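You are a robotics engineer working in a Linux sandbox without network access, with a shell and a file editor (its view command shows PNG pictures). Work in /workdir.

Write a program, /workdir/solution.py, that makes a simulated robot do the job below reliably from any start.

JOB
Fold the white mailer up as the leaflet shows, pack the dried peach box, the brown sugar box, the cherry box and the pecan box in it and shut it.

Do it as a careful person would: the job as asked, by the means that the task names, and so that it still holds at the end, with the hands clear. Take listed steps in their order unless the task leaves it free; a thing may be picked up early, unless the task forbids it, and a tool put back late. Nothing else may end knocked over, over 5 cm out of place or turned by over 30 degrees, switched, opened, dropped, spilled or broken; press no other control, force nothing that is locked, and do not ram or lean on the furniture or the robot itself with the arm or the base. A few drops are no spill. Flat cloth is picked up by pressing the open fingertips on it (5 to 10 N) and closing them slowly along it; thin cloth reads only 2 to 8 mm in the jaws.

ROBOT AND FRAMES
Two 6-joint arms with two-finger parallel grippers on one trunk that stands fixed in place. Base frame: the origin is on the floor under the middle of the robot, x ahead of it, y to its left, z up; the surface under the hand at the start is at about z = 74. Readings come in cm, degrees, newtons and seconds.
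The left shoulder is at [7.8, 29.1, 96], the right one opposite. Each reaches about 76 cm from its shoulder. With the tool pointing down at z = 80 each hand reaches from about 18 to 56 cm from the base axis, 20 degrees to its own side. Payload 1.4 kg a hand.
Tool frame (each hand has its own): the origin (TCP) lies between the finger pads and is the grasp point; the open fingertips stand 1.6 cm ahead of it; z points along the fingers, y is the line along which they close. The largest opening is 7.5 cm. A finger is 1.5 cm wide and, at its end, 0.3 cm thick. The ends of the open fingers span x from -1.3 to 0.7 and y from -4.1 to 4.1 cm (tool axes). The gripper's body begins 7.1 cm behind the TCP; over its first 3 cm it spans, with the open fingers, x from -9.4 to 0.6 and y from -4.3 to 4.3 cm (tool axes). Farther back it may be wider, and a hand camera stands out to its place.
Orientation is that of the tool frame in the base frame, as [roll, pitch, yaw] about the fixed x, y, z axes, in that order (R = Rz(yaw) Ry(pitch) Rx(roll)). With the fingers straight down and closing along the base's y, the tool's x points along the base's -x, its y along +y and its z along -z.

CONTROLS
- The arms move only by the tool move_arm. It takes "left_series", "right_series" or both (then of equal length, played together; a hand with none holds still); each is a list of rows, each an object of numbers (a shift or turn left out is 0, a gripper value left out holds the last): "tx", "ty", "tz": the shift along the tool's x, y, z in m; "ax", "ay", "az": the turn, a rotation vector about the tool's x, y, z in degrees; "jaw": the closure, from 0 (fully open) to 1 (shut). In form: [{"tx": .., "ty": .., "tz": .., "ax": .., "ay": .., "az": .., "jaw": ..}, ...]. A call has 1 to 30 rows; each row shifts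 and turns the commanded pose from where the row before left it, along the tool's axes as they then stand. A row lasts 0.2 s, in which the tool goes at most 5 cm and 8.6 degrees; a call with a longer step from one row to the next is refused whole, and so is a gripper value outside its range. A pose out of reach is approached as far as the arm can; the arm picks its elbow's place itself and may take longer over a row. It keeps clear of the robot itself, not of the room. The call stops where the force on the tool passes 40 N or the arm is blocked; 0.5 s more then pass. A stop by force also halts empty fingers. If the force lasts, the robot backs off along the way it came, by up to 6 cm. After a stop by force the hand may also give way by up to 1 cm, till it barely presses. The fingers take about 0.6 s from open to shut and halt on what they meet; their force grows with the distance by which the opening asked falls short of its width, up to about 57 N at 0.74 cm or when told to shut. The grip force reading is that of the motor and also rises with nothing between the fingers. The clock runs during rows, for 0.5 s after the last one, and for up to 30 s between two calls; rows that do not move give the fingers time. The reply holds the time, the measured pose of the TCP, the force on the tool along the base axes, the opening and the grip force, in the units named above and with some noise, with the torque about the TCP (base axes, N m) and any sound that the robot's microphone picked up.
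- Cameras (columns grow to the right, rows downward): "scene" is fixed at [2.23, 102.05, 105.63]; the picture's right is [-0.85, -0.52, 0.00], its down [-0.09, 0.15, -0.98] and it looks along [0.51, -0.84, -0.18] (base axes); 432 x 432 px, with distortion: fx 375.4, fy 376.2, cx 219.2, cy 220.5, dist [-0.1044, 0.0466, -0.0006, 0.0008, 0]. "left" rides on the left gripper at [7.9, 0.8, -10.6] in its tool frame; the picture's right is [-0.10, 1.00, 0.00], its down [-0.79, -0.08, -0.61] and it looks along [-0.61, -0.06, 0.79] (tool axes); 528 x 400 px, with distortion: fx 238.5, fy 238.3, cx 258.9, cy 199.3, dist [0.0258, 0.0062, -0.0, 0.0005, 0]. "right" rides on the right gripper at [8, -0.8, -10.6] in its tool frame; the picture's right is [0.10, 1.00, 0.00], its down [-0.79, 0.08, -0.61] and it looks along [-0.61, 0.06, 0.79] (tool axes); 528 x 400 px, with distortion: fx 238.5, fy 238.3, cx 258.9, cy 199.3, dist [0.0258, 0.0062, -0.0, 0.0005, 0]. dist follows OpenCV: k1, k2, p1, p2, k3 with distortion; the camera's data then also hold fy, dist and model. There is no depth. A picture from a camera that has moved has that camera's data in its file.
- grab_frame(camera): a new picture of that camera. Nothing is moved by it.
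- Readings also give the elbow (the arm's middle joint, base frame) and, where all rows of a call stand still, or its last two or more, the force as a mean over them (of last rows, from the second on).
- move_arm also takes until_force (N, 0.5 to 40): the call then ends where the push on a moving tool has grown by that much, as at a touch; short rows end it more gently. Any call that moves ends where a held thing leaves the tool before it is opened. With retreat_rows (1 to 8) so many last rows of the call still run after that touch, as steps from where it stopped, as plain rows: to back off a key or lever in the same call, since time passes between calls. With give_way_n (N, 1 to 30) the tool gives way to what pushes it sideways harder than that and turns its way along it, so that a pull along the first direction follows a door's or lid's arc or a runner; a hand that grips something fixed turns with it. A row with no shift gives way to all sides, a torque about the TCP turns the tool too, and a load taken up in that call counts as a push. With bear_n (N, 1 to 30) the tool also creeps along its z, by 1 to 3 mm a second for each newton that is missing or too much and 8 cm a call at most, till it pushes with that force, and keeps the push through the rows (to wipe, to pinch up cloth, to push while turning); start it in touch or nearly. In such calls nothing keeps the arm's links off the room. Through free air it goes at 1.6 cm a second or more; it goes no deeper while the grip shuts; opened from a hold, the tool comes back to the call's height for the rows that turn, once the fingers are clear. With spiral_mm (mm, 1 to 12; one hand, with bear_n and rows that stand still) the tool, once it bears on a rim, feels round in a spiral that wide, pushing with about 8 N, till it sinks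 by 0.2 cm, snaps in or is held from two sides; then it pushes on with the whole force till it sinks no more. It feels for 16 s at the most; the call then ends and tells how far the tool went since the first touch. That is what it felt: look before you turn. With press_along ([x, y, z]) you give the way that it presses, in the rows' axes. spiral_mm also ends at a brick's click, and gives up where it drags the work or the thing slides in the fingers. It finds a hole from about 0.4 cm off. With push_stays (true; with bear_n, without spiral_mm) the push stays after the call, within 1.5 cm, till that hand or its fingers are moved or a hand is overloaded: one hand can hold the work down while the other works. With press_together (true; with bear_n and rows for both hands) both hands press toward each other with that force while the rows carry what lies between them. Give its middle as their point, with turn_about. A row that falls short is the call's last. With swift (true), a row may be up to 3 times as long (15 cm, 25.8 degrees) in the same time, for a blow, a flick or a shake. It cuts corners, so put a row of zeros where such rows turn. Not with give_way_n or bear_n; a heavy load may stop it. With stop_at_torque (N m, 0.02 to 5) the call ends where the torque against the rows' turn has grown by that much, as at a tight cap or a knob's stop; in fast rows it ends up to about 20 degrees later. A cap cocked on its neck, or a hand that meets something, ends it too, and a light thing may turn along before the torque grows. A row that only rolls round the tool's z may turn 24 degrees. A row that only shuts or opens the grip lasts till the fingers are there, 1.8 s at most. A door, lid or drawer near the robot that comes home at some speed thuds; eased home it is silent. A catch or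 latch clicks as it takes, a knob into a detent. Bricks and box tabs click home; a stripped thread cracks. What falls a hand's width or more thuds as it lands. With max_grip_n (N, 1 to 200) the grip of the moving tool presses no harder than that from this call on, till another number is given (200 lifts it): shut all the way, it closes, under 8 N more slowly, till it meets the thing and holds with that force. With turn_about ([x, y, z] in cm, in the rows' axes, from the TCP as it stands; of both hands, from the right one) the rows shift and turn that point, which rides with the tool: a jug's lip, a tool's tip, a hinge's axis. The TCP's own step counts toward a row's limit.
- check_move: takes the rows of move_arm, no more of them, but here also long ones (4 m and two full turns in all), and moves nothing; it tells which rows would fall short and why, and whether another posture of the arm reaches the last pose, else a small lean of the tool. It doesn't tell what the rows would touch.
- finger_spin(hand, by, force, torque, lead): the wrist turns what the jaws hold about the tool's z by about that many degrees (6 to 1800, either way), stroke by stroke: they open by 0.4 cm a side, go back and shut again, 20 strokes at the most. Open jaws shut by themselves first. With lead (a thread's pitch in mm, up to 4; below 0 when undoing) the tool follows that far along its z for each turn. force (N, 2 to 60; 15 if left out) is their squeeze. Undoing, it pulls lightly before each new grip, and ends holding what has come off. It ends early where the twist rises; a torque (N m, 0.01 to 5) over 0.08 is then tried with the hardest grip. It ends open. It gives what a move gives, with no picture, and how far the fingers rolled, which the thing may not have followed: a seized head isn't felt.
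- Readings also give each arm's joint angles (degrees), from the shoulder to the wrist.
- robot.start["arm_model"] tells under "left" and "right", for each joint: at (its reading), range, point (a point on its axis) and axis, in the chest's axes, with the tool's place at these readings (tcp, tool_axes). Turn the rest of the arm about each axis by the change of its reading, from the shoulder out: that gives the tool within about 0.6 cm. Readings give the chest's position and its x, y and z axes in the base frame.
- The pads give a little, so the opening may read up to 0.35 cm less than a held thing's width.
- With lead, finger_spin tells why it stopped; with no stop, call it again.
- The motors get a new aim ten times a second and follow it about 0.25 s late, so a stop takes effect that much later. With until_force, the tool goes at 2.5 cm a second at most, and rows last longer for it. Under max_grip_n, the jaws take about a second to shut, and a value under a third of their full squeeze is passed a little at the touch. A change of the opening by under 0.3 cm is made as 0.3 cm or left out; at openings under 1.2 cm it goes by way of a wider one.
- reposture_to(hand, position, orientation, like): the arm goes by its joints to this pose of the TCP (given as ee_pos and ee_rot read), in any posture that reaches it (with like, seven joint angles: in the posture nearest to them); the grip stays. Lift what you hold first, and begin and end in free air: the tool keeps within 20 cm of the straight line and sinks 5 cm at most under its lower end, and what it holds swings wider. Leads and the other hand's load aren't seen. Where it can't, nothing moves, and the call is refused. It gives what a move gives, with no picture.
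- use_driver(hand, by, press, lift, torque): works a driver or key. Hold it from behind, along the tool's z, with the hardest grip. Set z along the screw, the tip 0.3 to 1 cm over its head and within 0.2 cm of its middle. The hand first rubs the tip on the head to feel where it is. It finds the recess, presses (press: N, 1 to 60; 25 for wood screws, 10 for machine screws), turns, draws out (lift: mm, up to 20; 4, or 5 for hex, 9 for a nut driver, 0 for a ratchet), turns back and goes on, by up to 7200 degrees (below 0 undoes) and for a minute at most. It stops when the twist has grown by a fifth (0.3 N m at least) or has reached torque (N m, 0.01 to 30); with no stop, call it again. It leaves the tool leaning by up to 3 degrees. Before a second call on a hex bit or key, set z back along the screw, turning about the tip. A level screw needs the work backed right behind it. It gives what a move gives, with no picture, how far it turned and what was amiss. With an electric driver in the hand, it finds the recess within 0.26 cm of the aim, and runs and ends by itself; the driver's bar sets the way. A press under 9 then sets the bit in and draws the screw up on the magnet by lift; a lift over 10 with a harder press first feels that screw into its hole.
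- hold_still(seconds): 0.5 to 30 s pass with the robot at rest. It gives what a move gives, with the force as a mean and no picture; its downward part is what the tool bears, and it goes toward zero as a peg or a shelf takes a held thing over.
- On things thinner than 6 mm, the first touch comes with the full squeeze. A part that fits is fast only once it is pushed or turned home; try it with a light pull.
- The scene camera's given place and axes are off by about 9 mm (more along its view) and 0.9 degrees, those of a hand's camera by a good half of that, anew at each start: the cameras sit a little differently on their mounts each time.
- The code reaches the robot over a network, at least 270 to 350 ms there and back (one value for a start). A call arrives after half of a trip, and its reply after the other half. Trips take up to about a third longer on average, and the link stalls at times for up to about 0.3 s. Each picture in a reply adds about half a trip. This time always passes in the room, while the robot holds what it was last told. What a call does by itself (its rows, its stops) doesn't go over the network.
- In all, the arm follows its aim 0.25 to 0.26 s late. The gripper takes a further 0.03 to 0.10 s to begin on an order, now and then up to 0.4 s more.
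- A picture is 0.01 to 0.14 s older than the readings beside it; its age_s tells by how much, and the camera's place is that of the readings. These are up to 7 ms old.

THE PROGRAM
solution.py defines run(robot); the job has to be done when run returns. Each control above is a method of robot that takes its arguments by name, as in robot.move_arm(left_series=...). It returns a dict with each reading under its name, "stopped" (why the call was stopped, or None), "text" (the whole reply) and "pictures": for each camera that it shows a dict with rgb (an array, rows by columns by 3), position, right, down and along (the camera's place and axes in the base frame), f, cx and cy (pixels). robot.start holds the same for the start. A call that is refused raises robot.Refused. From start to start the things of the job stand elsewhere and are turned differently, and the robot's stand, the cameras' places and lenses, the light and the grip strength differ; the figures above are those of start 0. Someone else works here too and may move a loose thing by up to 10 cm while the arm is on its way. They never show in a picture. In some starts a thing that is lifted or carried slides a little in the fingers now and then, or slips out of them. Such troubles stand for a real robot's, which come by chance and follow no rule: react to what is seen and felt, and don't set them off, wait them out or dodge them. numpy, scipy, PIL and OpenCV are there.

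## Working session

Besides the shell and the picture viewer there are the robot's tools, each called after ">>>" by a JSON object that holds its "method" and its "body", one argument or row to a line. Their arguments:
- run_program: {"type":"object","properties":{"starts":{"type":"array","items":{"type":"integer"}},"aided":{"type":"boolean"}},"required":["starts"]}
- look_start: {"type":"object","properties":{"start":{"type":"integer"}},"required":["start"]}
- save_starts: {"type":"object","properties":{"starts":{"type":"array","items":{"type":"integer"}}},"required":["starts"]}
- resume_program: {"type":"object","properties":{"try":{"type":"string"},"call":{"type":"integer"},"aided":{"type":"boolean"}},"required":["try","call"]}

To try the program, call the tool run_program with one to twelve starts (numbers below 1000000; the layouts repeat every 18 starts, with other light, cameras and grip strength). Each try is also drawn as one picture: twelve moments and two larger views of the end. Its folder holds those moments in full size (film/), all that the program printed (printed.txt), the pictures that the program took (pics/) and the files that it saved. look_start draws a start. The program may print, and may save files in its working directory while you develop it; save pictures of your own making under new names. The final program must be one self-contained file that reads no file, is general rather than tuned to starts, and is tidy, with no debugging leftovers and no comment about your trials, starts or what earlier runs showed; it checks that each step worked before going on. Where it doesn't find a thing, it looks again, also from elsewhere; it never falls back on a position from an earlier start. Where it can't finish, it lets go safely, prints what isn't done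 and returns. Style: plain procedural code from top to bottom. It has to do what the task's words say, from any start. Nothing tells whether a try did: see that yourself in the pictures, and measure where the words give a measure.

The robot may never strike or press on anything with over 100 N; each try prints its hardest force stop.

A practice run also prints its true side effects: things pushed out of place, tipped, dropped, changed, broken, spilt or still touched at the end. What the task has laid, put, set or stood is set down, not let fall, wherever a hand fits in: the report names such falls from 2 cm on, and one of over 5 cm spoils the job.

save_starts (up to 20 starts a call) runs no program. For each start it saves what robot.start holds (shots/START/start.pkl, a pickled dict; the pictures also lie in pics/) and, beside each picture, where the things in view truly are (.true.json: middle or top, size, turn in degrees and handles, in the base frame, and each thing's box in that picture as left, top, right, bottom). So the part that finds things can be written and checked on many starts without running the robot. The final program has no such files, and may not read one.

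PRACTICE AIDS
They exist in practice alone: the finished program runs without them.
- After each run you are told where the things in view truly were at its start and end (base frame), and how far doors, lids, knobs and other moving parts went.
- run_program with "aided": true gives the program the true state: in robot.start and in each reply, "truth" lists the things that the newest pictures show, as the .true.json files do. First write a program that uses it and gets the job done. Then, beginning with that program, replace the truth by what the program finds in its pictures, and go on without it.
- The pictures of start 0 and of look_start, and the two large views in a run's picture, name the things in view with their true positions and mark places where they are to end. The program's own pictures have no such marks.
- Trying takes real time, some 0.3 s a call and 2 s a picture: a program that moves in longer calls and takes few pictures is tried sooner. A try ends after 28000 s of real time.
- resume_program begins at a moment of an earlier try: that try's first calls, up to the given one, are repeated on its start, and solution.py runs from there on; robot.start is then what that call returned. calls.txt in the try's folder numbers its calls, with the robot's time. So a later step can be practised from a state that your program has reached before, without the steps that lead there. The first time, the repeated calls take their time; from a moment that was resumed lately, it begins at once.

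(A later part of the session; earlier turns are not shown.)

```bash
cd /workdir; cat src/f_handling.py src/g_look.py
```

```text
# ---------------------------------------------------------------- handling the boxes

SURVEY_POSES = [(42, 42, 26, 5, 0, -90), (46, 18, 26, 15, 0, -90), (42, 30, 24, 25, 0, 0), (38, 42, 20, 10, 0, 0),
                (34, 30, 22, 0, -15, -60), (44, 16, 22, 35, 0, 0), (30, 18, 24, 0, 0, -90)]
GRIP_HEIGHT, GRIP_FORCE = .9, 15
EASY = 6  # the least ease of a grip
PACKING_PITCH = {LARGE: 20, SMALL: 2}  # so that the hand fits into the mailer


def require(condition, complaint):
    if not condition:
        raise Trouble(complaint)


def survey(names):
    """Looks over the table from one pose after another, until the named boxes are seen clearly."""
    seen = []
    for pose in SURVEY_POSES:
        move({hand: swing(hand, over_table(hand, *pose, width=0)) for hand in HANDS})
        for hand in HANDS:
            seen += spot_boxes(photograph(hand), (47, 27 * SIDE[hand]), 34)
        found = match_boxes(seen, names)
        if sum(box.score > .6 for box in found.values()) == len(names):
            break
    for name in names:
        require(name in found, f'the {name} is not to be seen')
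        PLACES[name] = found[name].place


def hand_for(name):
    return 'left' if PLACES[name][1] > 0 else 'right'


def grip_pose(place, pitch, lift=0.0):
    rotation = rot_z(place[2]) @ leaning(pitch) @ DOWN
    return np.array([*place[:2], TABLE + GRIP_HEIGHT + lift]) - rotation @ TIP, rotation


def ease(hand, place, pitch):
    """How far a grip keeps the joints from their limits and the hand from the trunk."""
    poses = [grip_pose(place, pitch, lift) for lift in (0, 10)]
    corners = poses[0][0] + np.array([(11, 2, -13), (11, -2, -13), (-9.4, 4, -8), (-9.4, -4, -8)]) @ poses[0][1].T
    return min(*(margin(hand, pose) for pose in poses), 3 * (corners[:, 0].min() - TRUNK + .5))


def choose_grip(hand, place, pitches):
    """The first pitch, with the better of the two yaws, at which a hand reaches a box well. None if there is none."""
    for pitch in pitches:
        spare, yaw = max((ease(hand, [*place[:2], yaw], pitch), yaw) for yaw in (place[2], place[2] + 180))
        if spare > EASY:
            return yaw, pitch
    return None


def look_at_box(hand, name, base=0.0):
    """Looks from the hand's present pose, and if need be from beside it. Returns how far the box is from where it was."""
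    (position, rotation), seen = ARM[hand].pose, []
    for lean in (0, 14, -14):
        go(hand, way((position + rotation @ [0, .15 * lean, -.2 * abs(lean)], rotation @ rot_x(lean))), way(rows=1))
        seen += spot_boxes(photograph(hand), PLACES[name], 13, base)
        box = match_boxes(seen, [name]).get(name)
        box and box.score > .7 or note(f'see {name[:6]} {box and box.score}')  #D
        if box and box.score > .5:
            break
    require(box, f'the {name} is not where it was')
    moved, PLACES[name] = norm(box.place[:2] - PLACES[name][:2]), box.place
    moved > 3 and note(f'see {name[:6]} moved {moved:.1f}')  #D
    return moved


def pull_closer(hand, name):
    """Hooks the shut fingers over a box that lies too far off, and draws it toward the shoulder."""
    def hook(beyond, height, **more):
        x, y, yaw = PLACES[name]
        outward = rot_z(np.degrees(np.arctan2(y - shoulder(hand)[1], x - shoulder(hand)[0])))
        rotation = outward @ mirror(hand) @ leaning(52, 0, -90) @ DOWN @ mirror(hand)
        edge = .5 / max(abs(outward[:, 0] @ rot_z(yaw)) / GOODS[name][0])
        point = [x, y, TABLE + height] + outward[:, 0] * (edge + beyond)
        return way((point - rotation @ [-1, 0, 1.6], rotation), **more)

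    go(hand, *swing(hand, hook(-14, 10, width=0)))
    look_at_box(hand, name)
    go(hand, hook(2, 10, pace=1.5))
    go(hand, hook(2, 1, pace=1), hook(-13, 1, pace=1), hook(-12, 5), hook(-24, 11))
    PLACES[name][:2] += (hook(-13, 0).pose[0] - hook(2, 0).pose[0])[:2]
    look_at_box(hand, name)


def grip_offset(hand, name):
    """How far the middle of a held box is seen to lie from the fingertips."""
    view = photograph(hand)
    view.free[:] = 1
    position, rotation = view.hands[hand][0]
    tips = position + rotation @ TIP
    labels = spot_labels(view, GOODS[name][0], tips, 4.5, tips[2] - TABLE - GRIP_HEIGHT)
    note(f'held {name[:3]} ' + (f'{max(labels)[0]:.2f} ' + fmt((max(labels)[2:4] - tips[:2]) @ rotation[:2, :2]) if labels else 'none') + fmt((DEV.truth.get(name, tips)[:2] - tips[:2]) @ rotation[:2, :2]))  #D
    return np.r_[max(labels)[2:4] - tips[:2], 0] if labels else np.zeros(3)


def pick_up(name, pitches):
    """Grips a box across its width. Returns the hand and the pitch that it took."""
    for _ in range(5):
        hand = hand_for(name)
        grip = choose_grip(hand, PLACES[name], pitches)
        if grip is None:
            require(norm(PLACES[name][:2] - shoulder(hand)[:2]) > 40, f'the {name} lies too close to be gripped')
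            pull_closer(hand, name)
            continue
        yaw, pitch = grip
        go(hand, *swing(hand, way(grip_pose([*PLACES[name][:2], yaw], pitch, 7), OPEN)))
        if look_at_box(hand, name) < 3:
            break
    else:
        raise Trouble(f'the {name} cannot be reached')
    place = [*PLACES[name][:2], yaw + (PLACES[name][2] - yaw + 90) % 180 - 90]
    carry(hand, name, way(grip_pose(place, pitch, 3), GOODS[name][0][1] + 2, rows=3),
          way(grip_pose(place, pitch), pace=.7), way(width=0, rows=6), max_grip_n=GRIP_FORCE)
    require(norm(grip_offset(hand, name)) < 1.5, f'the {name} is not gripped in its middle')
    carry(hand, name, rise(hand, 1.5))
    return hand, pitch


def carry(hand, name, *ways, **options):
    """Moves a hand that is to hold a box at the end."""
    go(hand, *ways, **options)
    require(abs(opening(hand) + .1 - GOODS[name][0][1]) < .45, f'the {name} is not in the hand')


def set_down(hand, name, pose):
    """Lowers a box until it bears on what is under it, and lets go."""
    carry(hand, name, way((pose[0] + 1.5 * UP, pose[1]), pace=1.5))
    go(hand, way(pose, pace=.4), press(hand, -2 * UP))
    let_go(hand, GOODS[name][0][1] + .7)
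    go(hand, rise(hand, 10), max_grip_n=200)


def is_parked(name):
    x, y, _ = place = PLACES[name]
    return abs(y) > 36.5 and x < 53 and choose_grip(hand_for(name), place, [PACKING_PITCH[GOODS[name][0]]]) is not None


def parking_place(name, pitch):
    """A free place beside the room that the folding takes, where the box can be set down and picked up again."""
    def crowding(place):
        boxes = min(norm(place[:2] - other[:2]) for each, other in PLACES.items() if each != name)
        card = norm(place[:2] - outline[:, :2]).min()
        detour = abs(place[1]) + .4 * abs(place[0] - (46 if size == LARGE else 34)) + abs(place[2]) / 10
        return 10 * max(11 - boxes, 0) + 10 * max(6 - card, 0) + detour

    hand, size, (origin, axes) = hand_for(name), GOODS[name][0], frame(MAILER)
    outline = origin + blank_outline()[0] @ axes.T
    places = np.mgrid[28:51, 39:49, -60:1:30].reshape(3, -1).T * [1.0, SIDE[hand], SIDE[hand]]
    return next(place for place in sorted(places, key=crowding)
                if min(ease(hand, place, pitch), ease(hand, place, PACKING_PITCH[size])) > EASY + 5)


def park(name):
    hand, pitch = pick_up(name, (2, 20, 32, -12) if PLACES[name][0] < 52 else (20, 32))
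    goal = parking_place(name, pitch)
    carry(hand, name, rise(hand, 2.5))
    carry(hand, name, *swing(hand, way(grip_pose(goal, pitch, 4))))
    PLACES[name] = goal
    set_down(hand, name, grip_pose(goal, pitch))
    look_at_box(hand, name)


# ---------------------------------------------------------------- looking at the mailer

LOOK_POSES = [((-5, 16, 21), leaning(5, 0, -35)), ((0, 14, 21), leaning(0, 20, -90))]
RANGES = {'front': (0, 120), 'back': (0, 120), 'lid': (-90, 95), 'flap': (-10, 130), 'ear': (-90, 120),
          'outer': (0, 100), 'inner': (0, 105), 'wing': (-6, 95)}


def panel_edges():
    """A map of which panel each point of the flat blank is on, and points on the panels' edges.

    Each point comes with its panel, its outward normal and the panel whose crease it is on (0 on a cut edge).
    """
    chart, names, rows = np.full((1600, 1600), 255, np.uint8), list(PANELS), []
    for i, (*_, outline) in enumerate(PANELS.values()):
        cv2.fillPoly(chart, [np.round(np.array(outline) * 20 + 800).astype(np.int32)], i)
    for i, (parent, _, _, outline) in enumerate(PANELS.values()):
        corners = np.c_[outline, np.zeros(len(outline))]
        sense = np.sign(cv2.contourArea(np.array(outline, np.float32), True))
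        for start, end in zip(corners, np.roll(corners, -1, 0)):
            count, normal = round(norm(end - start) / 1.4), sense * np.cross(end - start, UP) / norm(end - start)
            for share in (np.arange(count) + .5) / max(count, 1):
                point = start + share * (end - start)
                beyond = int(chart[tuple(np.round((point + .08 * normal)[1::-1] * 20 + 800).astype(int))])
                joined = beyond != 255 and (names[beyond] == parent or PANELS[names[beyond]][0] == names[i])
                rows.append((point, i, normal, max(i, beyond) * joined))
    return SimpleNamespace(chart=chart, **dict(zip(('points', 'panel', 'normals', 'crease'), map(np.array, zip(*rows)))))


EDGES = panel_edges()
CORNERS = [np.c_[outline, np.zeros(len(outline))] for *_, outline in PANELS.values()]


def edge_points(poses, inset=0.0):
    shifts, rotations = (each[EDGES.panel] for each in poses)
    return shifts + np.einsum('nij,nj->ni', rotations, EDGES.points - inset * EDGES.normals)


def toward(poses, eye):
    """For each edge point, the step from the middle of the card to the face that is seen."""
    shifts, normals = poses[0], poses[1][:, :, 2]
    return (HALF * normals * np.sign(((eye - shifts) * normals).sum(1, keepdims=True)))[EDGES.panel]


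def visible_edges(views, state):
    """For each picture: the pixels of the edge points, the outward directions there and how well each should show."""
    poses = shifts, rotations = panel_poses(state)
    points, inside = edge_points(poses), edge_points(poses, .25)
    along = np.cross(points - inside, rotations[EDGES.panel, :, 2])
    flat = ((inside - shifts[:, None]) @ rotations).astype(np.float32)
    sharpness = np.array([1] + [min(abs(state[name]) / 50, 1) for name in PANELS][1:])[EDGES.crease]
    for view in views:
        eye = ((view.camera[0] - shifts[:, None]) @ rotations).astype(np.float32)
        panel, point = np.nonzero(flat[..., 2] * np.sign(eye[..., 2]) < -.05)
        start, end = eye[panel, 0], flat[panel, point]
        cells = np.clip((start + (end - start) * start[:, 2:] / (start - end)[:, 2:]) * 20 + 800.5, 0, 1599).astype(int)
        weights = sharpness.copy()
        weights[point[EDGES.chart[cells[:, 1], cells[:, 0]] == panel]] = 0
        pixels, inward, onward = project(view, np.array([points, inside, points + along]) + toward(poses, view.camera[0]))
        across = (onward - pixels)[:, ::-1] * [1, -1]
        length = norm(across) + 1e-9
        yield pixels, across * (np.sign(((pixels - inward) * across).sum(1)) / length)[:, None], weights * length


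def gather_evidence(view):
    """Works out where a picture speaks for card, and where for an edge of it in each of eight directions."""
    def reach(height):
        return on_level(view, np.c_[columns.ravel(), lines.ravel()], height)[:, 0].reshape(lines.shape)

    lines, columns = np.indices(view.free.shape)
    view.free = view.free * (np.minimum(*map(reach, TRUNK_HEIGHTS)) > TRUNK + .5)
    bright = np.clip(view.rgb[..., 0] / np.percentile(view.rgb[..., 0], 98) * 10 - 1.6, 0, 1)
    # Upright card takes on some of the table's colour.
    card = np.clip((view.tint - ARM[view.hand].white + .4) / .16, -1, bright) * view.free
    # Other white things stand beyond the part of the table that is worked on.
    view.area = np.minimum(card, np.where((reach(0) > 5) & (reach(0) < 59), 1, .25))[::2, ::2].astype(np.float32)
    slope = np.gradient(np.log(view.rgb[..., 2] + 15))
    near_card = cv2.dilate((card > 0).astype(np.float32), np.ones((7, 7)))
    view.edges = []
    for angle in np.arange(8) * 22.5:
        step = abs(slope[1] * cos(angle) + slope[0] * sin(angle))
        edge = np.clip(step / .06 - .15, 0, 1) * (step / (np.hypot(*slope) + 1e-6)) ** 6 * near_card
        edge = cv2.GaussianBlur(cv2.dilate(edge.astype(np.float32), np.ones((3, 3))), (0, 0), 1.2)
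        view.edges.append((edge - .3) * view.free)
    view.edges = np.array(view.edges)


def agreement(views, state):
    """How well the mailer in a state covers the card in the pictures, and how well its edges lie on theirs."""
    corners = np.concatenate([shift + each @ rotation.T for each, shift, rotation in zip(CORNERS, *panel_poses(state))])
    ends, total = np.cumsum([len(each) for each in CORNERS]), 0
    for view, (pixels, across, weights) in zip(views, visible_edges(views, state)):
        covered, outline = np.zeros(view.area.shape, np.uint8), (project(view, corners) * 4).astype(np.int32)
        for each, end in zip(CORNERS, ends):
            cv2.fillConvexPoly(covered, outline[end - len(each):end], 1, shift=3)
        column, line = np.clip(pixels + .5, 0, np.array(view.free.shape[::-1]) - 1).astype(int).T
        direction = np.round(np.arctan2(across[:, 1], across[:, 0]) * 8 / np.pi).astype(int) % 8
        total += view.edges[direction, line, column] @ weights + .1 * (view.area * covered).sum()
    return total


def search_state(views, state, expected):
    """Improves a state by trying other places, and other angles for each crease."""
    def merit(trial):
        return agreement(views, trial) - 8 * sum(min(abs(trial[name] - expected[name]) / 25, 1) for name in PANELS)

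    def changed(change, amount):
        return {**state, **{key: state[key] + amount * share for key, share in change.items()}}

    for step in (4, 2, 1, .4):
        for change in ({'x': 1}, {'y': 1}, {'yaw': 3}):
            state = max((changed(change, step * amount) for amount in (0, -1, 1)), key=merit)
    for name, (parent, *_) in PANELS.items():
        kind = name.split()[-1]
        if kind in RANGES:
            changes = [{name: 1, parent: 1}] if kind == 'inner' else [{name: 1}] + [{name: 1, 'lid': -1}] * (kind == 'back')
            for change in changes:
                for amounts in (np.arange(*RANGES[kind], 12 / len(change)) - state[name], (-4, 4)):
                    state = max((changed(change, amount) for amount in (0, *amounts)), key=merit)
    return state


def refine_state(views, state, cameras):
    """Fits a state, and small errors in the cameras' places, to the nearest edges in the pictures."""
    def unpack(x):
        errors = x[len(state):].reshape(-1, 6)
        return (dict(zip(state, start + x[:len(state)] * spread)),
                [(camera[0] + .15 * error[:3], turned(.4 * error[3:]) @ camera[1]) for camera, error in zip(cameras, errors)])

    def misses(x):
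        trial, moved = unpack(x)
        poses = panel_poses(trial)
        points, rows = edge_points(poses), []
        for view, camera, (good, pixels, across) in zip(views, moved, found):
            miss = ((project(view, (points + toward(poses, view.camera[0]))[good], camera) - pixels) * across).sum(1)
            rows.append(.7 * np.sign(miss) * np.sqrt(np.log1p((3 * miss / span) ** 2)))
        return np.concatenate([x, *rows])

    start = np.array(list(state.values()))
    spread = np.array([{'x': 2, 'y': 2, 'floor': 0}.get(key, 6) for key in state])
    x = np.zeros(len(state) + 6 * len(views))
    for span in (6, 4, 2.5):
        found, offsets = [], np.arange(-span, span + .01, .25)
        for view, (pixels, across, weights) in zip(views, visible_edges(views, state)):
            lines = pixels[:, None] + offsets[:, None] * across[:, None]
            inner, outer = (sample(view.rgb[..., 2], lines + sign * across[:, None]) for sign in (-1, 1))
            drop = (inner - outer) / (inner.max(1, keepdims=True) + 15)
            strength = np.maximum(drop, -.5 * drop) * (1 - .5 * (offsets / span) ** 2)
            offset = offsets[strength.argmax(1)]
            good = (weights > .6) & (strength.max(1) > .04) & (abs(offset) < span) & (sample(view.free, pixels) > .9)
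            found.append((good, (pixels + offset[:, None] * across)[good], across[good]))
        x = least_squares(misses, x, max_nfev=6).x
        state, moved = unpack(x)
        for view, camera in zip(views, moved):
            view.camera = camera
    return state


def fit_mailer(views, expected):
    """The state of the mailer that the pictures show, beginning from what is expected or from what was before."""
    cameras, expected = [view.camera for view in views], {**MAILER, **expected}
    for view in views:
        gather_evidence(view)
    state = max((expected, MAILER), key=lambda trial: agreement(views, trial))
    for _ in range(5):
        before = agreement(views, state)
        state = refine_state(views, search_state(views, state, expected), cameras)
        if agreement(views, state) < before + 25:
            break
    return state


def withdraw():
    """Lifts both hands clear of the mailer, and out to their own sides."""
    plans = {}
    for hand in HANDS:
        position, rotation = ARM[hand].pose
        above = np.array([*position[:2], max(position[2], TABLE + 17)])
        aside = SIDE[hand] * max(15 - SIDE[hand] * (position[1] - MAILER['y']), 0)
        plans[hand] = [press(hand, 0, 1), way((above, rotation)), way((above + [0, aside, 0], rotation))]
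    move(plans, max_grip_n=200)


def look(expected=None):
    """Finds out how the mailer lies and how far each crease is folded."""
    withdraw()
    views = []
    for pose in LOOK_POSES:
        move({hand: swing(hand, at(hand, *pose, width=0)) + [way(rows=1)] for hand in HANDS})
        views += [photograph(hand) for hand in HANDS]
    MAILER.update(fit_mailer(views, expected or {}))
    dev_look(expected or {})  #D
```

```bash
cd /workdir; cat src/h_walls.py
```

```text
# ---------------------------------------------------------------- folding the walls

FLAT_PLACE, WORK_PLACE = (26, 0, 0), (40, 0, 0)


def mailer_place():
    return np.array([MAILER['x'], MAILER['y'], MAILER['yaw']])


def assume_place(place):
    MAILER.update(zip(('x', 'y', 'yaw'), place))


def blank_is_close():
    return (abs(mailer_place() - FLAT_PLACE) < [2, 2.5, 5]).all()


def drag_blank():
    """Draws the flat blank to where both hands reach it best, with a fingertip in the corner behind each side panel."""
    def finger(hand, gap, height, **more):
        far = norm((at(hand, [6.8, 15.5, 0], leaning()).pose[0] - shoulder(hand))[:2])
        attitude = rot_z(-SIDE[hand] * MAILER['yaw']) @ leaning(np.clip(2 * (far - 41), 0, 30), 0, -30)
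        return at(hand, [6.8 + gap, 15.5 + gap, height], attitude, **more)

    move({hand: swing(hand, finger(hand, 1.2, 10, width=0)) for hand in HANDS})
    move({hand: [finger(hand, 1.2, 1.3), finger(hand, 1.2, 0, rows=3), press(hand, -4 * UP),
                 finger(hand, 0, 0, push=[-1, -1, -4], rows=4)] for hand in HANDS})
    assume_place(FLAT_PLACE)
    plans = {}
    for hand in HANDS:
        shift = finger(hand, 0, 0).pose[0] - ARM[hand].pose[0]
        pull = mirror(hand) @ shift * 2 / max(norm(shift), 2) + [0, -1, -4]
        plans[hand] = [finger(hand, 0, 0, push=pull, rows=16), press(hand, [0, -1, -2])]
    move(plans)
    move({hand: [finger(hand, .5, 0, push=0, rows=2)] for hand in HANDS})
    look()


def hold_down(hand, point, attitude, push, width=0):
    """Presses the fingertips on card that lies on the table."""
    def finger(height, **more):
        return at(hand, [*point, height], attitude, **more)

    go(hand, finger(max(where(hand)[2] - 8, 2), width=width), finger(2.5, pace=2), finger(1.3), finger(.3, rows=3),
       press(hand, -3 * UP), press(hand, push, 5))
    require(where(hand)[2] < 1.3, 'a finger has landed on something')


def lift_off(hand, height):
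    go(hand, press(hand, 0), rise(hand, height))


def pry(hand, edge, radius, angle, force):
    """Raises a flat side panel by a pad's friction on its edge. Returns whether the panel is felt at the end."""
    def pad(point, **more):
        return at(hand, point, rot_x(-8) @ leaning(13), tip, **more)

    edge, inward, tip, holder = np.array([*edge, 0]), np.array([0, -1, 0]), (.5, 3, 1.6), OTHER[hand]
    start, crease, holding = edge - 1.2 * inward, edge + radius * inward, ARM[holder].push
    go(hand, pad(start + 4 * UP, width=6), pad(start + UP, rows=3), pad(start, rows=3), press(hand, -3 * UP),
       pad(edge, push=3 * inward - 3 * UP, rows=3))
    move({hand: [press(hand, force * inward - 3 * UP, 5)],
          holder: [way(push=holding - base_push(hand, inward * (force - 5)), rows=5)]})
    note('load ' + fmt(where(hand, tip)))  #D
    go(hand, *[pad(crease - radius * rot_x(a) @ inward, rows=1,
                   push=rot_x(a) @ (np.interp(a, (20, 45), (force, 4.5)) * inward + np.interp(a, (0, 10), (-2, 1.8)) * UP))
               for a in np.r_[0:16:1.6, np.linspace(16, angle, 8)]])
    end, resisted = where(hand, tip), norm(felt_force(hand)) > 2.3
    note('pried ' + fmt(end) + fmt(felt_force(hand)))  #D
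    move({hand: [pad(end, push=0, rows=3), pad(edge - 1.5 * inward + (end[2] + 2) * UP)], holder: [way(push=holding, rows=3)]})
    return resisted


def on_wing(back, lid, wing, slant=12, along=7.0, out=3.2, front=0, tilt=0):
    """The point and attitude of a grip on the lid's wing.

    The floor may be raised about the front wall's crease (front), and the whole blank about its near edge (tilt).
    """
    turn = tilt + front + np.array([0, back, back + lid])
    point = [-DEPTH - HEIGHT, 0, HALF] + rot_y(-tilt) @ [HEIGHT, 0, 0]
    for angle, reach in zip(turn, ([2 * DEPTH, 0, 0], [HEIGHT, 0, 0], [along, 8.66, 0])):
        point = point + rot_y(-angle) @ reach
    axes = rot_y(-turn[2]) @ rot_x(wing)
    return point + axes @ [0, out, 0], axes @ rot_z(-slant) @ rot_x(-90)


def start_front_wall(hand, holder):
    """Takes the lid's wing as a handle, and lifts the blank against its pinned front wall. Keeps hold of the wing."""
    def wing(*angles, push=0, rows=1, **raised):
        return at(hand, *on_wing(*angles, **raised), push=push, rows=rows)

    hold_down(holder, (18, 2), rot_x(-30) @ leaning(10), -16 * UP)
    point, attitude = on_wing(0, 0, 40)
    for force in (7, 9):
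        go(hand, *swing(hand, at(hand, [20, 15, 8], leaning(13, 8))))
        if MAILER[hand + ' wing'] > 16 or pry(hand, (20.3, 15.1), 6.45, 45, force):
            break
    go(hand, at(hand, point + [0, 5, 4], attitude, width=5), at(hand, point + [0, 4, .6], attitude),
       at(hand, point + [0, 0, .6], attitude, rows=4), at(hand, point, attitude, width=0, rows=5))
    note('grip', hand)  #D
    require(opening(hand) > .08, "the lid's wing is not in the hand")

    pin = leaning(0, 30, -90)
    lift_off(holder, 6)
    go(holder, at(holder, [-3, 8, 11], pin))
    go(hand, *[wing(0, 0, 40, tilt=tilt) for tilt in range(2, 15, 2)])
    ways = []
    for *place, tilt in np.linspace([*mailer_place(), 14], [*WORK_PLACE, 32], 14):
        assume_place(place)
        ways.append(wing(0, 0, 40, tilt=tilt))
    go(hand, *ways)
    go(holder, at(holder, [-9.3, 0, 6], pin))
    move({holder: [at(holder, [-9.3, 0, 2.8], pin, rows=3), at(holder, [-9, 0, .3], pin, push=-5 * UP, rows=6),
                   press(holder, -14 * UP, 5)],
          hand: [way(rows=3), wing(0, 0, 40, front=38, rows=6)]})
    go(hand, *[wing(3, 0, 40, front=a, push=rot_y(-a) @ UP) for a in range(40, 77, 4)])
    go(hand, *[wing(0, 0, 40, front=a) for a in range(72, 31, -5)])

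    pin = leaning(15, 30, -90)
    lift_off(holder, 6)
    go(holder, at(holder, [-4, 0, 5], pin), at(holder, [-3, 0, 2.8], pin, rows=3))
    move({holder: [at(holder, [-3, 0, .3], pin, push=-7 * UP, rows=8), press(holder, [3, 0, -19], 5)],
          hand: [wing(*key, front=front) for *key, front in through([(0, 0, 40, 32), (48, 4, 34, 0)], 10)]})
    MAILER.update({'front': 29, 'back': 48, 'lid': 4, hand + ' wing': 34})


def back_wall_is_up():
    return MAILER['back'] > 83


def raise_back_wall():
    """Folds the back wall far over by the lid's wing, so that it springs back to upright with the lid wide open."""
    hand, holder = 'left', 'right'

    def lead(keys):
        go(hand, *[at(hand, *on_wing(*key[:3]), push=[key[3], 0, key[4], 0, key[5], 0], rows=1) for key in through(keys, 5)])

    if MAILER['back'] < 25:
        achieve('draw the blank close', blank_is_close, drag_blank)
        start_front_wall(hand, holder)
    else:
        hold_down(holder, (-3, 0), leaning(15, 30, -90), [3, 0, -19])
        angles = MAILER['back'], MAILER['lid'], MAILER[hand + ' wing']
        go(hand, *swing(hand, at(hand, *on_wing(*angles, out=11), width=4)))
        go(hand, at(hand, *on_wing(*angles), pace=1.5), way(width=0, rows=5))
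        require(opening(hand) > .08, "the lid's wing is not in the hand")
    note('floor', hand, holder)  #D
    # The angles of back wall, lid and wing, the forward and upward push, and the torque.
    keys = [(62, -6, 28, -5, 1.5, 45), (85, -26, 22, -7.5, -2, 65), (112, -50, 20, -7.5, -5, 65)]
    lead([(MAILER['back'], MAILER['lid'], MAILER[hand + ' wing'], 0, 0, 0),
          *[key for key in keys[:-1] if key[0] > MAILER['back']], keys[-1]])
    for _ in range(3):
        # The lid's crease resists being bent backward, and then gives all at once.
        note('break', hand)  #D
        if where(hand)[0] < on_wing(*keys[-1][:3])[0][0] - .3:
            break
        go(hand, way(push=ARM[hand].push * 1.2, rows=4))
    lead([keys[-1], (135, -68, 20, -3, -9, 35), (150, -80, 20, -1.5, -13, 12), (166, -93, 20, -1, -17, -5)])
    note('over', hand)  #D
    wait(20)
    lead([(166, -93, 20, -1, -17, -5), (125, -62, 22, 0, -2, 0), (96, -52, 25, 0, 0, 0)])
    let_go(hand, 4)
    go(hand, at(hand, *on_wing(96, -52, 25, out=9)))
    go(hand, at(hand, [2, 22, 14], leaning(0, 40, -40)))
    lift_off(holder, 3)
    look({'back': 89, 'lid': -45, hand + ' wing': 22, 'left back ear': -45, 'right back ear': -45})


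def front_wall_is_up():
    return MAILER['front'] > 85 or ear_is_in('left', 'front')


def raise_front_wall():
    """Pushes the front wall far over, so that it springs back to upright."""
    hand, holder, tip, start = 'left', 'right', (.3, .25, 1.6), MAILER['front']

    def against(angle, force, gap=0, rows=1):
        """The wall's edge bears on the side of the finger until it is upright; then the fingertip bears on its face."""
        point = [-DEPTH - gap, 5, HALF] + rot_y(angle) @ [-HEIGHT, 0, -HALF] + rot_y(max(angle, 90)) @ [1.8, 0, 0]
        room = at(hand, point, leaning()).pose[0][0] - TRUNK - 8.3
        pitch = np.clip(min(110 - angle, 4 * room), 0, 18)
        return at(hand, point, leaning(pitch, 40, -90), tip, push=rot_y(max(angle - 3, 75)) @ UP * force, rows=rows)

    go(hand, at(hand, [-14, 10, 12], leaning(0, 30, -90), width=0))
    hold_down(holder, (2.2, 4.5), leaning(2, 42, -90), [-2.5, 0, -18])
    go(hand, against(start, 0, 1.5, 10), against(start, 1, 0, 3), *[against(a, 3) for a in np.linspace(start + 5, 134, 15)])
    note('135', hand, holder)  #D
    go(hand, *[against(a, (a - 120) / 3.3) for a in range(138, 167, 4)], way(rows=2))
    note('over', hand)  #D
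    wait(1.1)
    go(hand, against(158, 8), against(152, 4), against(145, 2), *[against(a, 0) for a in range(135, 70, -8)],
       at(hand, [-10, 8, 11], leaning(0, 30, -90), tip))
    lift_off(holder, 3)
    look({'front': 89, 'left front ear': -35, 'right front ear': -35})


def wall_is_locked(hand):
    """A side wall whose tabs are not in their slots springs far open."""
    return MAILER[hand + ' outer'] > 80 and MAILER[hand + ' top'] + MAILER[hand + ' inner'] > 160


def steady(holder, width):
    """Holds the mailer while the other hand works on its own side: by the floor, or by the wall if that is locked."""
    if wall_is_locked(holder):
        def clamp(height, **more):
            return at(holder, [-1.5, 9.45, height], leaning(32), (.5, 0, 1.6), **more)

        go(holder, *swing(holder, clamp(13, width=3.5)), clamp(4, pace=1.5), way(width=0, rows=5), press(holder, [0, 1, -11]))
        note('clamp', holder)  #D
        require(.6 < opening(holder) < 1.3, 'the side wall is not in the hand')
    else:
        hold_down(holder, (0, 4), leaning(0, 25, -90), [0, -1.5, -16], width)


def fold_ear(hand, wall):
    """Sweeps an ear inward with one finger, and pinches it against its wall so that it springs back to square."""
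    sign, attitude = 1 if wall == 'front' else -1, leaning(0, 44, 84)

    def behind(angle, force):
        normal = np.array([sign * cos(angle), -sin(angle), 0])
        point = np.array([sign * (4.3 * sin(angle) - DEPTH), 9.5 + 4.3 * cos(angle), 3]) - .3 * normal
        width = max(0, sign * point[0] + DEPTH + np.interp(angle, (90, 125), (1.8, .3)))
        return at(hand, point, attitude, (0, -sign * (width / 2 + .1), 1.6), push=force * normal * [angle < 90, 1, 0],
                  width=width, rows=1)

    def outside(x, y, z, width, rows):
        return at(hand, [-sign * x, y, z], attitude, (0, sign * width / 2, 1.6), width=width, rows=rows)

    go(hand, at(hand, [-12.3 * sign, 21, 6], attitude, width=0), at(hand, [-12.3 * sign, 16, 3.5], attitude),
       at(hand, [-11.7 * sign, 12.5, 3.5], attitude, rows=3))
    go(hand, *[behind(angle, np.interp(angle, (-30, 0), (0, 2))) for angle in range(-45, 126, 10)])
    go(hand, behind(135, 1), behind(145, 1), behind(155, 0), behind(166, 0), way(rows=3), max_grip_n=9)
    note('pinch', hand)  #D
    if wall == 'front':
        go(hand, *[outside(6.09, 6.7, 3, width, 1) for width in (2.4, 3.2, 4, 4)], max_grip_n=200)
        go(hand, outside(6.1, 7.5, 5, 4, 3), outside(5.9, 9, 10, 4, 5))
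    else:
        wait(2.6)
        go(hand, *[outside(6.09, 6.7, 3, width, 1) for width in (2.4, 3.4, 4.4, 5.4, 6.4, 7.4, 7.4)], max_grip_n=200)
        go(hand, outside(6.5, 7, 3, 7.4, 3))
        go(hand, outside(6.5, 14, 4, 7.4, 8), outside(6.5, 21, 6, 7.4, 3))


def ear_is_in(hand, wall):
    return MAILER[f'{hand} {wall} ear'] > 68


def ears_are_in(hand):
    return wall_is_locked(hand) or ear_is_in(hand, 'front') and ear_is_in(hand, 'back')


def fold_ears(hand):
    go(hand, *swing(hand, at(hand, [-6, 22, 13], leaning(0, 30, 30))))
    steady(OTHER[hand], OPEN)
    for wall, pitch in (('back', -3), ('front', 1)):
        if ear_is_in(hand, wall):
            continue
        if not wall_is_locked(OTHER[hand]):
            # The back of a finger braces the wall; if that tipped inward, the ear would jam on the side panel.
            go(OTHER[hand], at(OTHER[hand], [0, 4, .55], leaning(pitch, 25, -90), rows=3))
            note('brace', OTHER[hand])  #D
        fold_ear(hand, wall)
    if wall_is_locked(OTHER[hand]):
        let_go(OTHER[hand], 3.5)
    look({hand + ' front ear': 88, hand + ' back ear': 90})


def seat_walls():
    """Presses on the inner edges of both side walls with the sloping backs of the fingers, so that the tabs sit deep."""
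    def edge(hand, height, **more):
        return at(hand, [-.5, 7.7, height], leaning(0, 17, 90), width=0, **more)

    move({hand: swing(hand, edge(hand, 12)) for hand in HANDS})
    move({hand: [edge(hand, 8.5), edge(hand, 7.3, push=-13 * UP, rows=6), way(rows=3)] for hand in HANDS})
    note('seat', *HANDS)  #D
    move({hand: [edge(hand, 7.5, push=0, rows=3), edge(hand, 10)] for hand in HANDS})
    look()


def roll_side_wall(hand):
    """Raises an outer wall, rolls the inner wall over the ears and presses its tabs home."""
    holder, attitude = OTHER[hand], leaning(15)

    def under(outer, bend, radius, roll, inward, down, width, rows=1):
        point = ([-.8, WIDTH, HALF] + rot_x(outer) @ [0, HEIGHT, 0] + rot_x(outer + bend / 2) @ [0, .69, 0]
                 + rot_x(outer + bend) @ [0, radius, -HALF])
        return at(hand, point, rot_x(-roll) @ attitude, (.5, -width / 2 - .2, 1.6), push=[0, -inward, -down], width=width,
                  rows=rows)

    def astride(bend, top, radius, lean, down, torque, squeeze):
        point = [-.8, 9.75, 7.44] + rot_x(90 + top) @ [0, .69, 0] + rot_x(90 + bend) @ [0, radius, -HALF]
        across = rot_x(lean)[:, 1]
        width = (9.89 - point[1]) / across[1] if lean <= 0 else ([0, 9.89, 7.5] - point) @ across
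        return at(hand, point + across * width / 2, rot_x(lean) @ attitude, (.5, 0, 1.6), push=[0, -3, -down, torque],
                  width=width - squeeze, rows=1)

    def clamp(lean, down, torque):
        return at(hand, [-.8, 9.43 + 2.2 * sin(lean), 2.9], rot_x(lean) @ attitude, (.5, 0, 1.6), push=[0, -3, -down, torque],
                  width=0, rows=4)

    go(hand, *swing(hand, at(hand, [0, 24, 12], attitude, width=0)))
    steady(holder, 5.2)
    outer, bend = MAILER[hand + ' outer'], MAILER[hand + ' top'] + MAILER[hand + ' inner']
    if outer > 25:
        keys = [(outer - 20, bend - 45, 3, 25, 0, 0, 6.5), (outer, bend, 2.3, 25, .5, 1.5, 6.5),
                (88, max(bend + 10, 80), 1.8, 28, 2.5, 3.5, 6.5), (88, max(bend + 15, 92), 3.3, 30, 2, 3, 6.5)]
        go(hand, under(*keys[0], rows=8))
    else:
        require(bend + outer > 7 or any(pry(hand, (0, 24.88), 8.7, 48, force) for force in (6.5, 8.5)),
                'the side panel does not come up')
        go(hand, *[at(hand, point, rot_x(-40) @ attitude, (.5, -.25, 1.6), width=0, rows=rows)
                   for point, rows in (([0, 27.5, 7], 5), ([0, 27, 2], 3), ([0, 26, .4], 3), ([0, 22.8, .4], 4))])
        note('under', hand)  #D
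        # Once the wall is up, the finger is set anew close to the two creases at its top, so that the outer one gives first.
        keys = [(0, 0, 5.5, 40, 0, 0, 0), (14, 45, 5.2, 40, 1, -1, 0), (45, 46, 5, 35, 1.5, 0, 0), (86, 46, 5, 25, 1.5, 1, 0),
                (42, 14, 4, 42, 0, 0, 0), (46, 18, 1.3, 42, 0, 0, 0), (86, 32, 1.4, 33, 1.5, 1, OPEN),
                (88, 65, 1.4, 30, 4.5, 6, OPEN), (88, 92, 1.8, 32, 3, 6, OPEN), (88, 92, 4.6, 38, 1.5, 3, OPEN)]
    for pair in zip(keys, keys[1:]):
        go(hand, *[under(*key) for key in through(pair, 6)])
    note('up', hand)  #D
    if not wall_is_locked(holder):
        lift_off(holder, 2)
        hold_down(holder, (0, 8), leaning(0, 35, -90), [0, -1.5, -12], 5.2)
    keys = [(97, 78, 4.6, -38, 3, 0, 0), (122, 98, 4.4, -26, 3, 0, 0), (140, 100, 4.6, -8, 5, 0, 0), (150, 100, 5, 16, 6, 0, 0),
            (163, 100, 5, 18, 3, 10, 0), (172, 80, 5, 18, 3, 50, .2), (180, 70, 5, 18, 3, 50, .3)][int(bend > 95):]
    LINK.heard = ''
    for pair in zip(keys, keys[1:]):
        go(hand, *[astride(*key) for key in through(pair, 6)])
        pair[1][0] in (163, 180) and note(f'roll{pair[1][0]}', hand)  #D
    go(hand, clamp(10, 3, 50), clamp(0, 3, 20), max_grip_n=15)
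    go(hand, clamp(5, 8, 80), clamp(12, 8, 80))
    note('click', hand)  #D
    go(hand, clamp(0, 10, 0))
    clicked = 'click' in LINK.heard
    let_go(hand, 4 if clicked else OPEN)
    go(hand, rise(hand, 7))
    if wall_is_locked(holder):
        let_go(holder, 3.5)
    look({hand + ' outer': 90, hand + ' top': 80, hand + ' inner': 100} if clicked else
         {hand + ' outer': 52, hand + ' top': 40, hand + ' inner': 68})
    if all(map(wall_is_locked, HANDS)):
        seat_walls()
```

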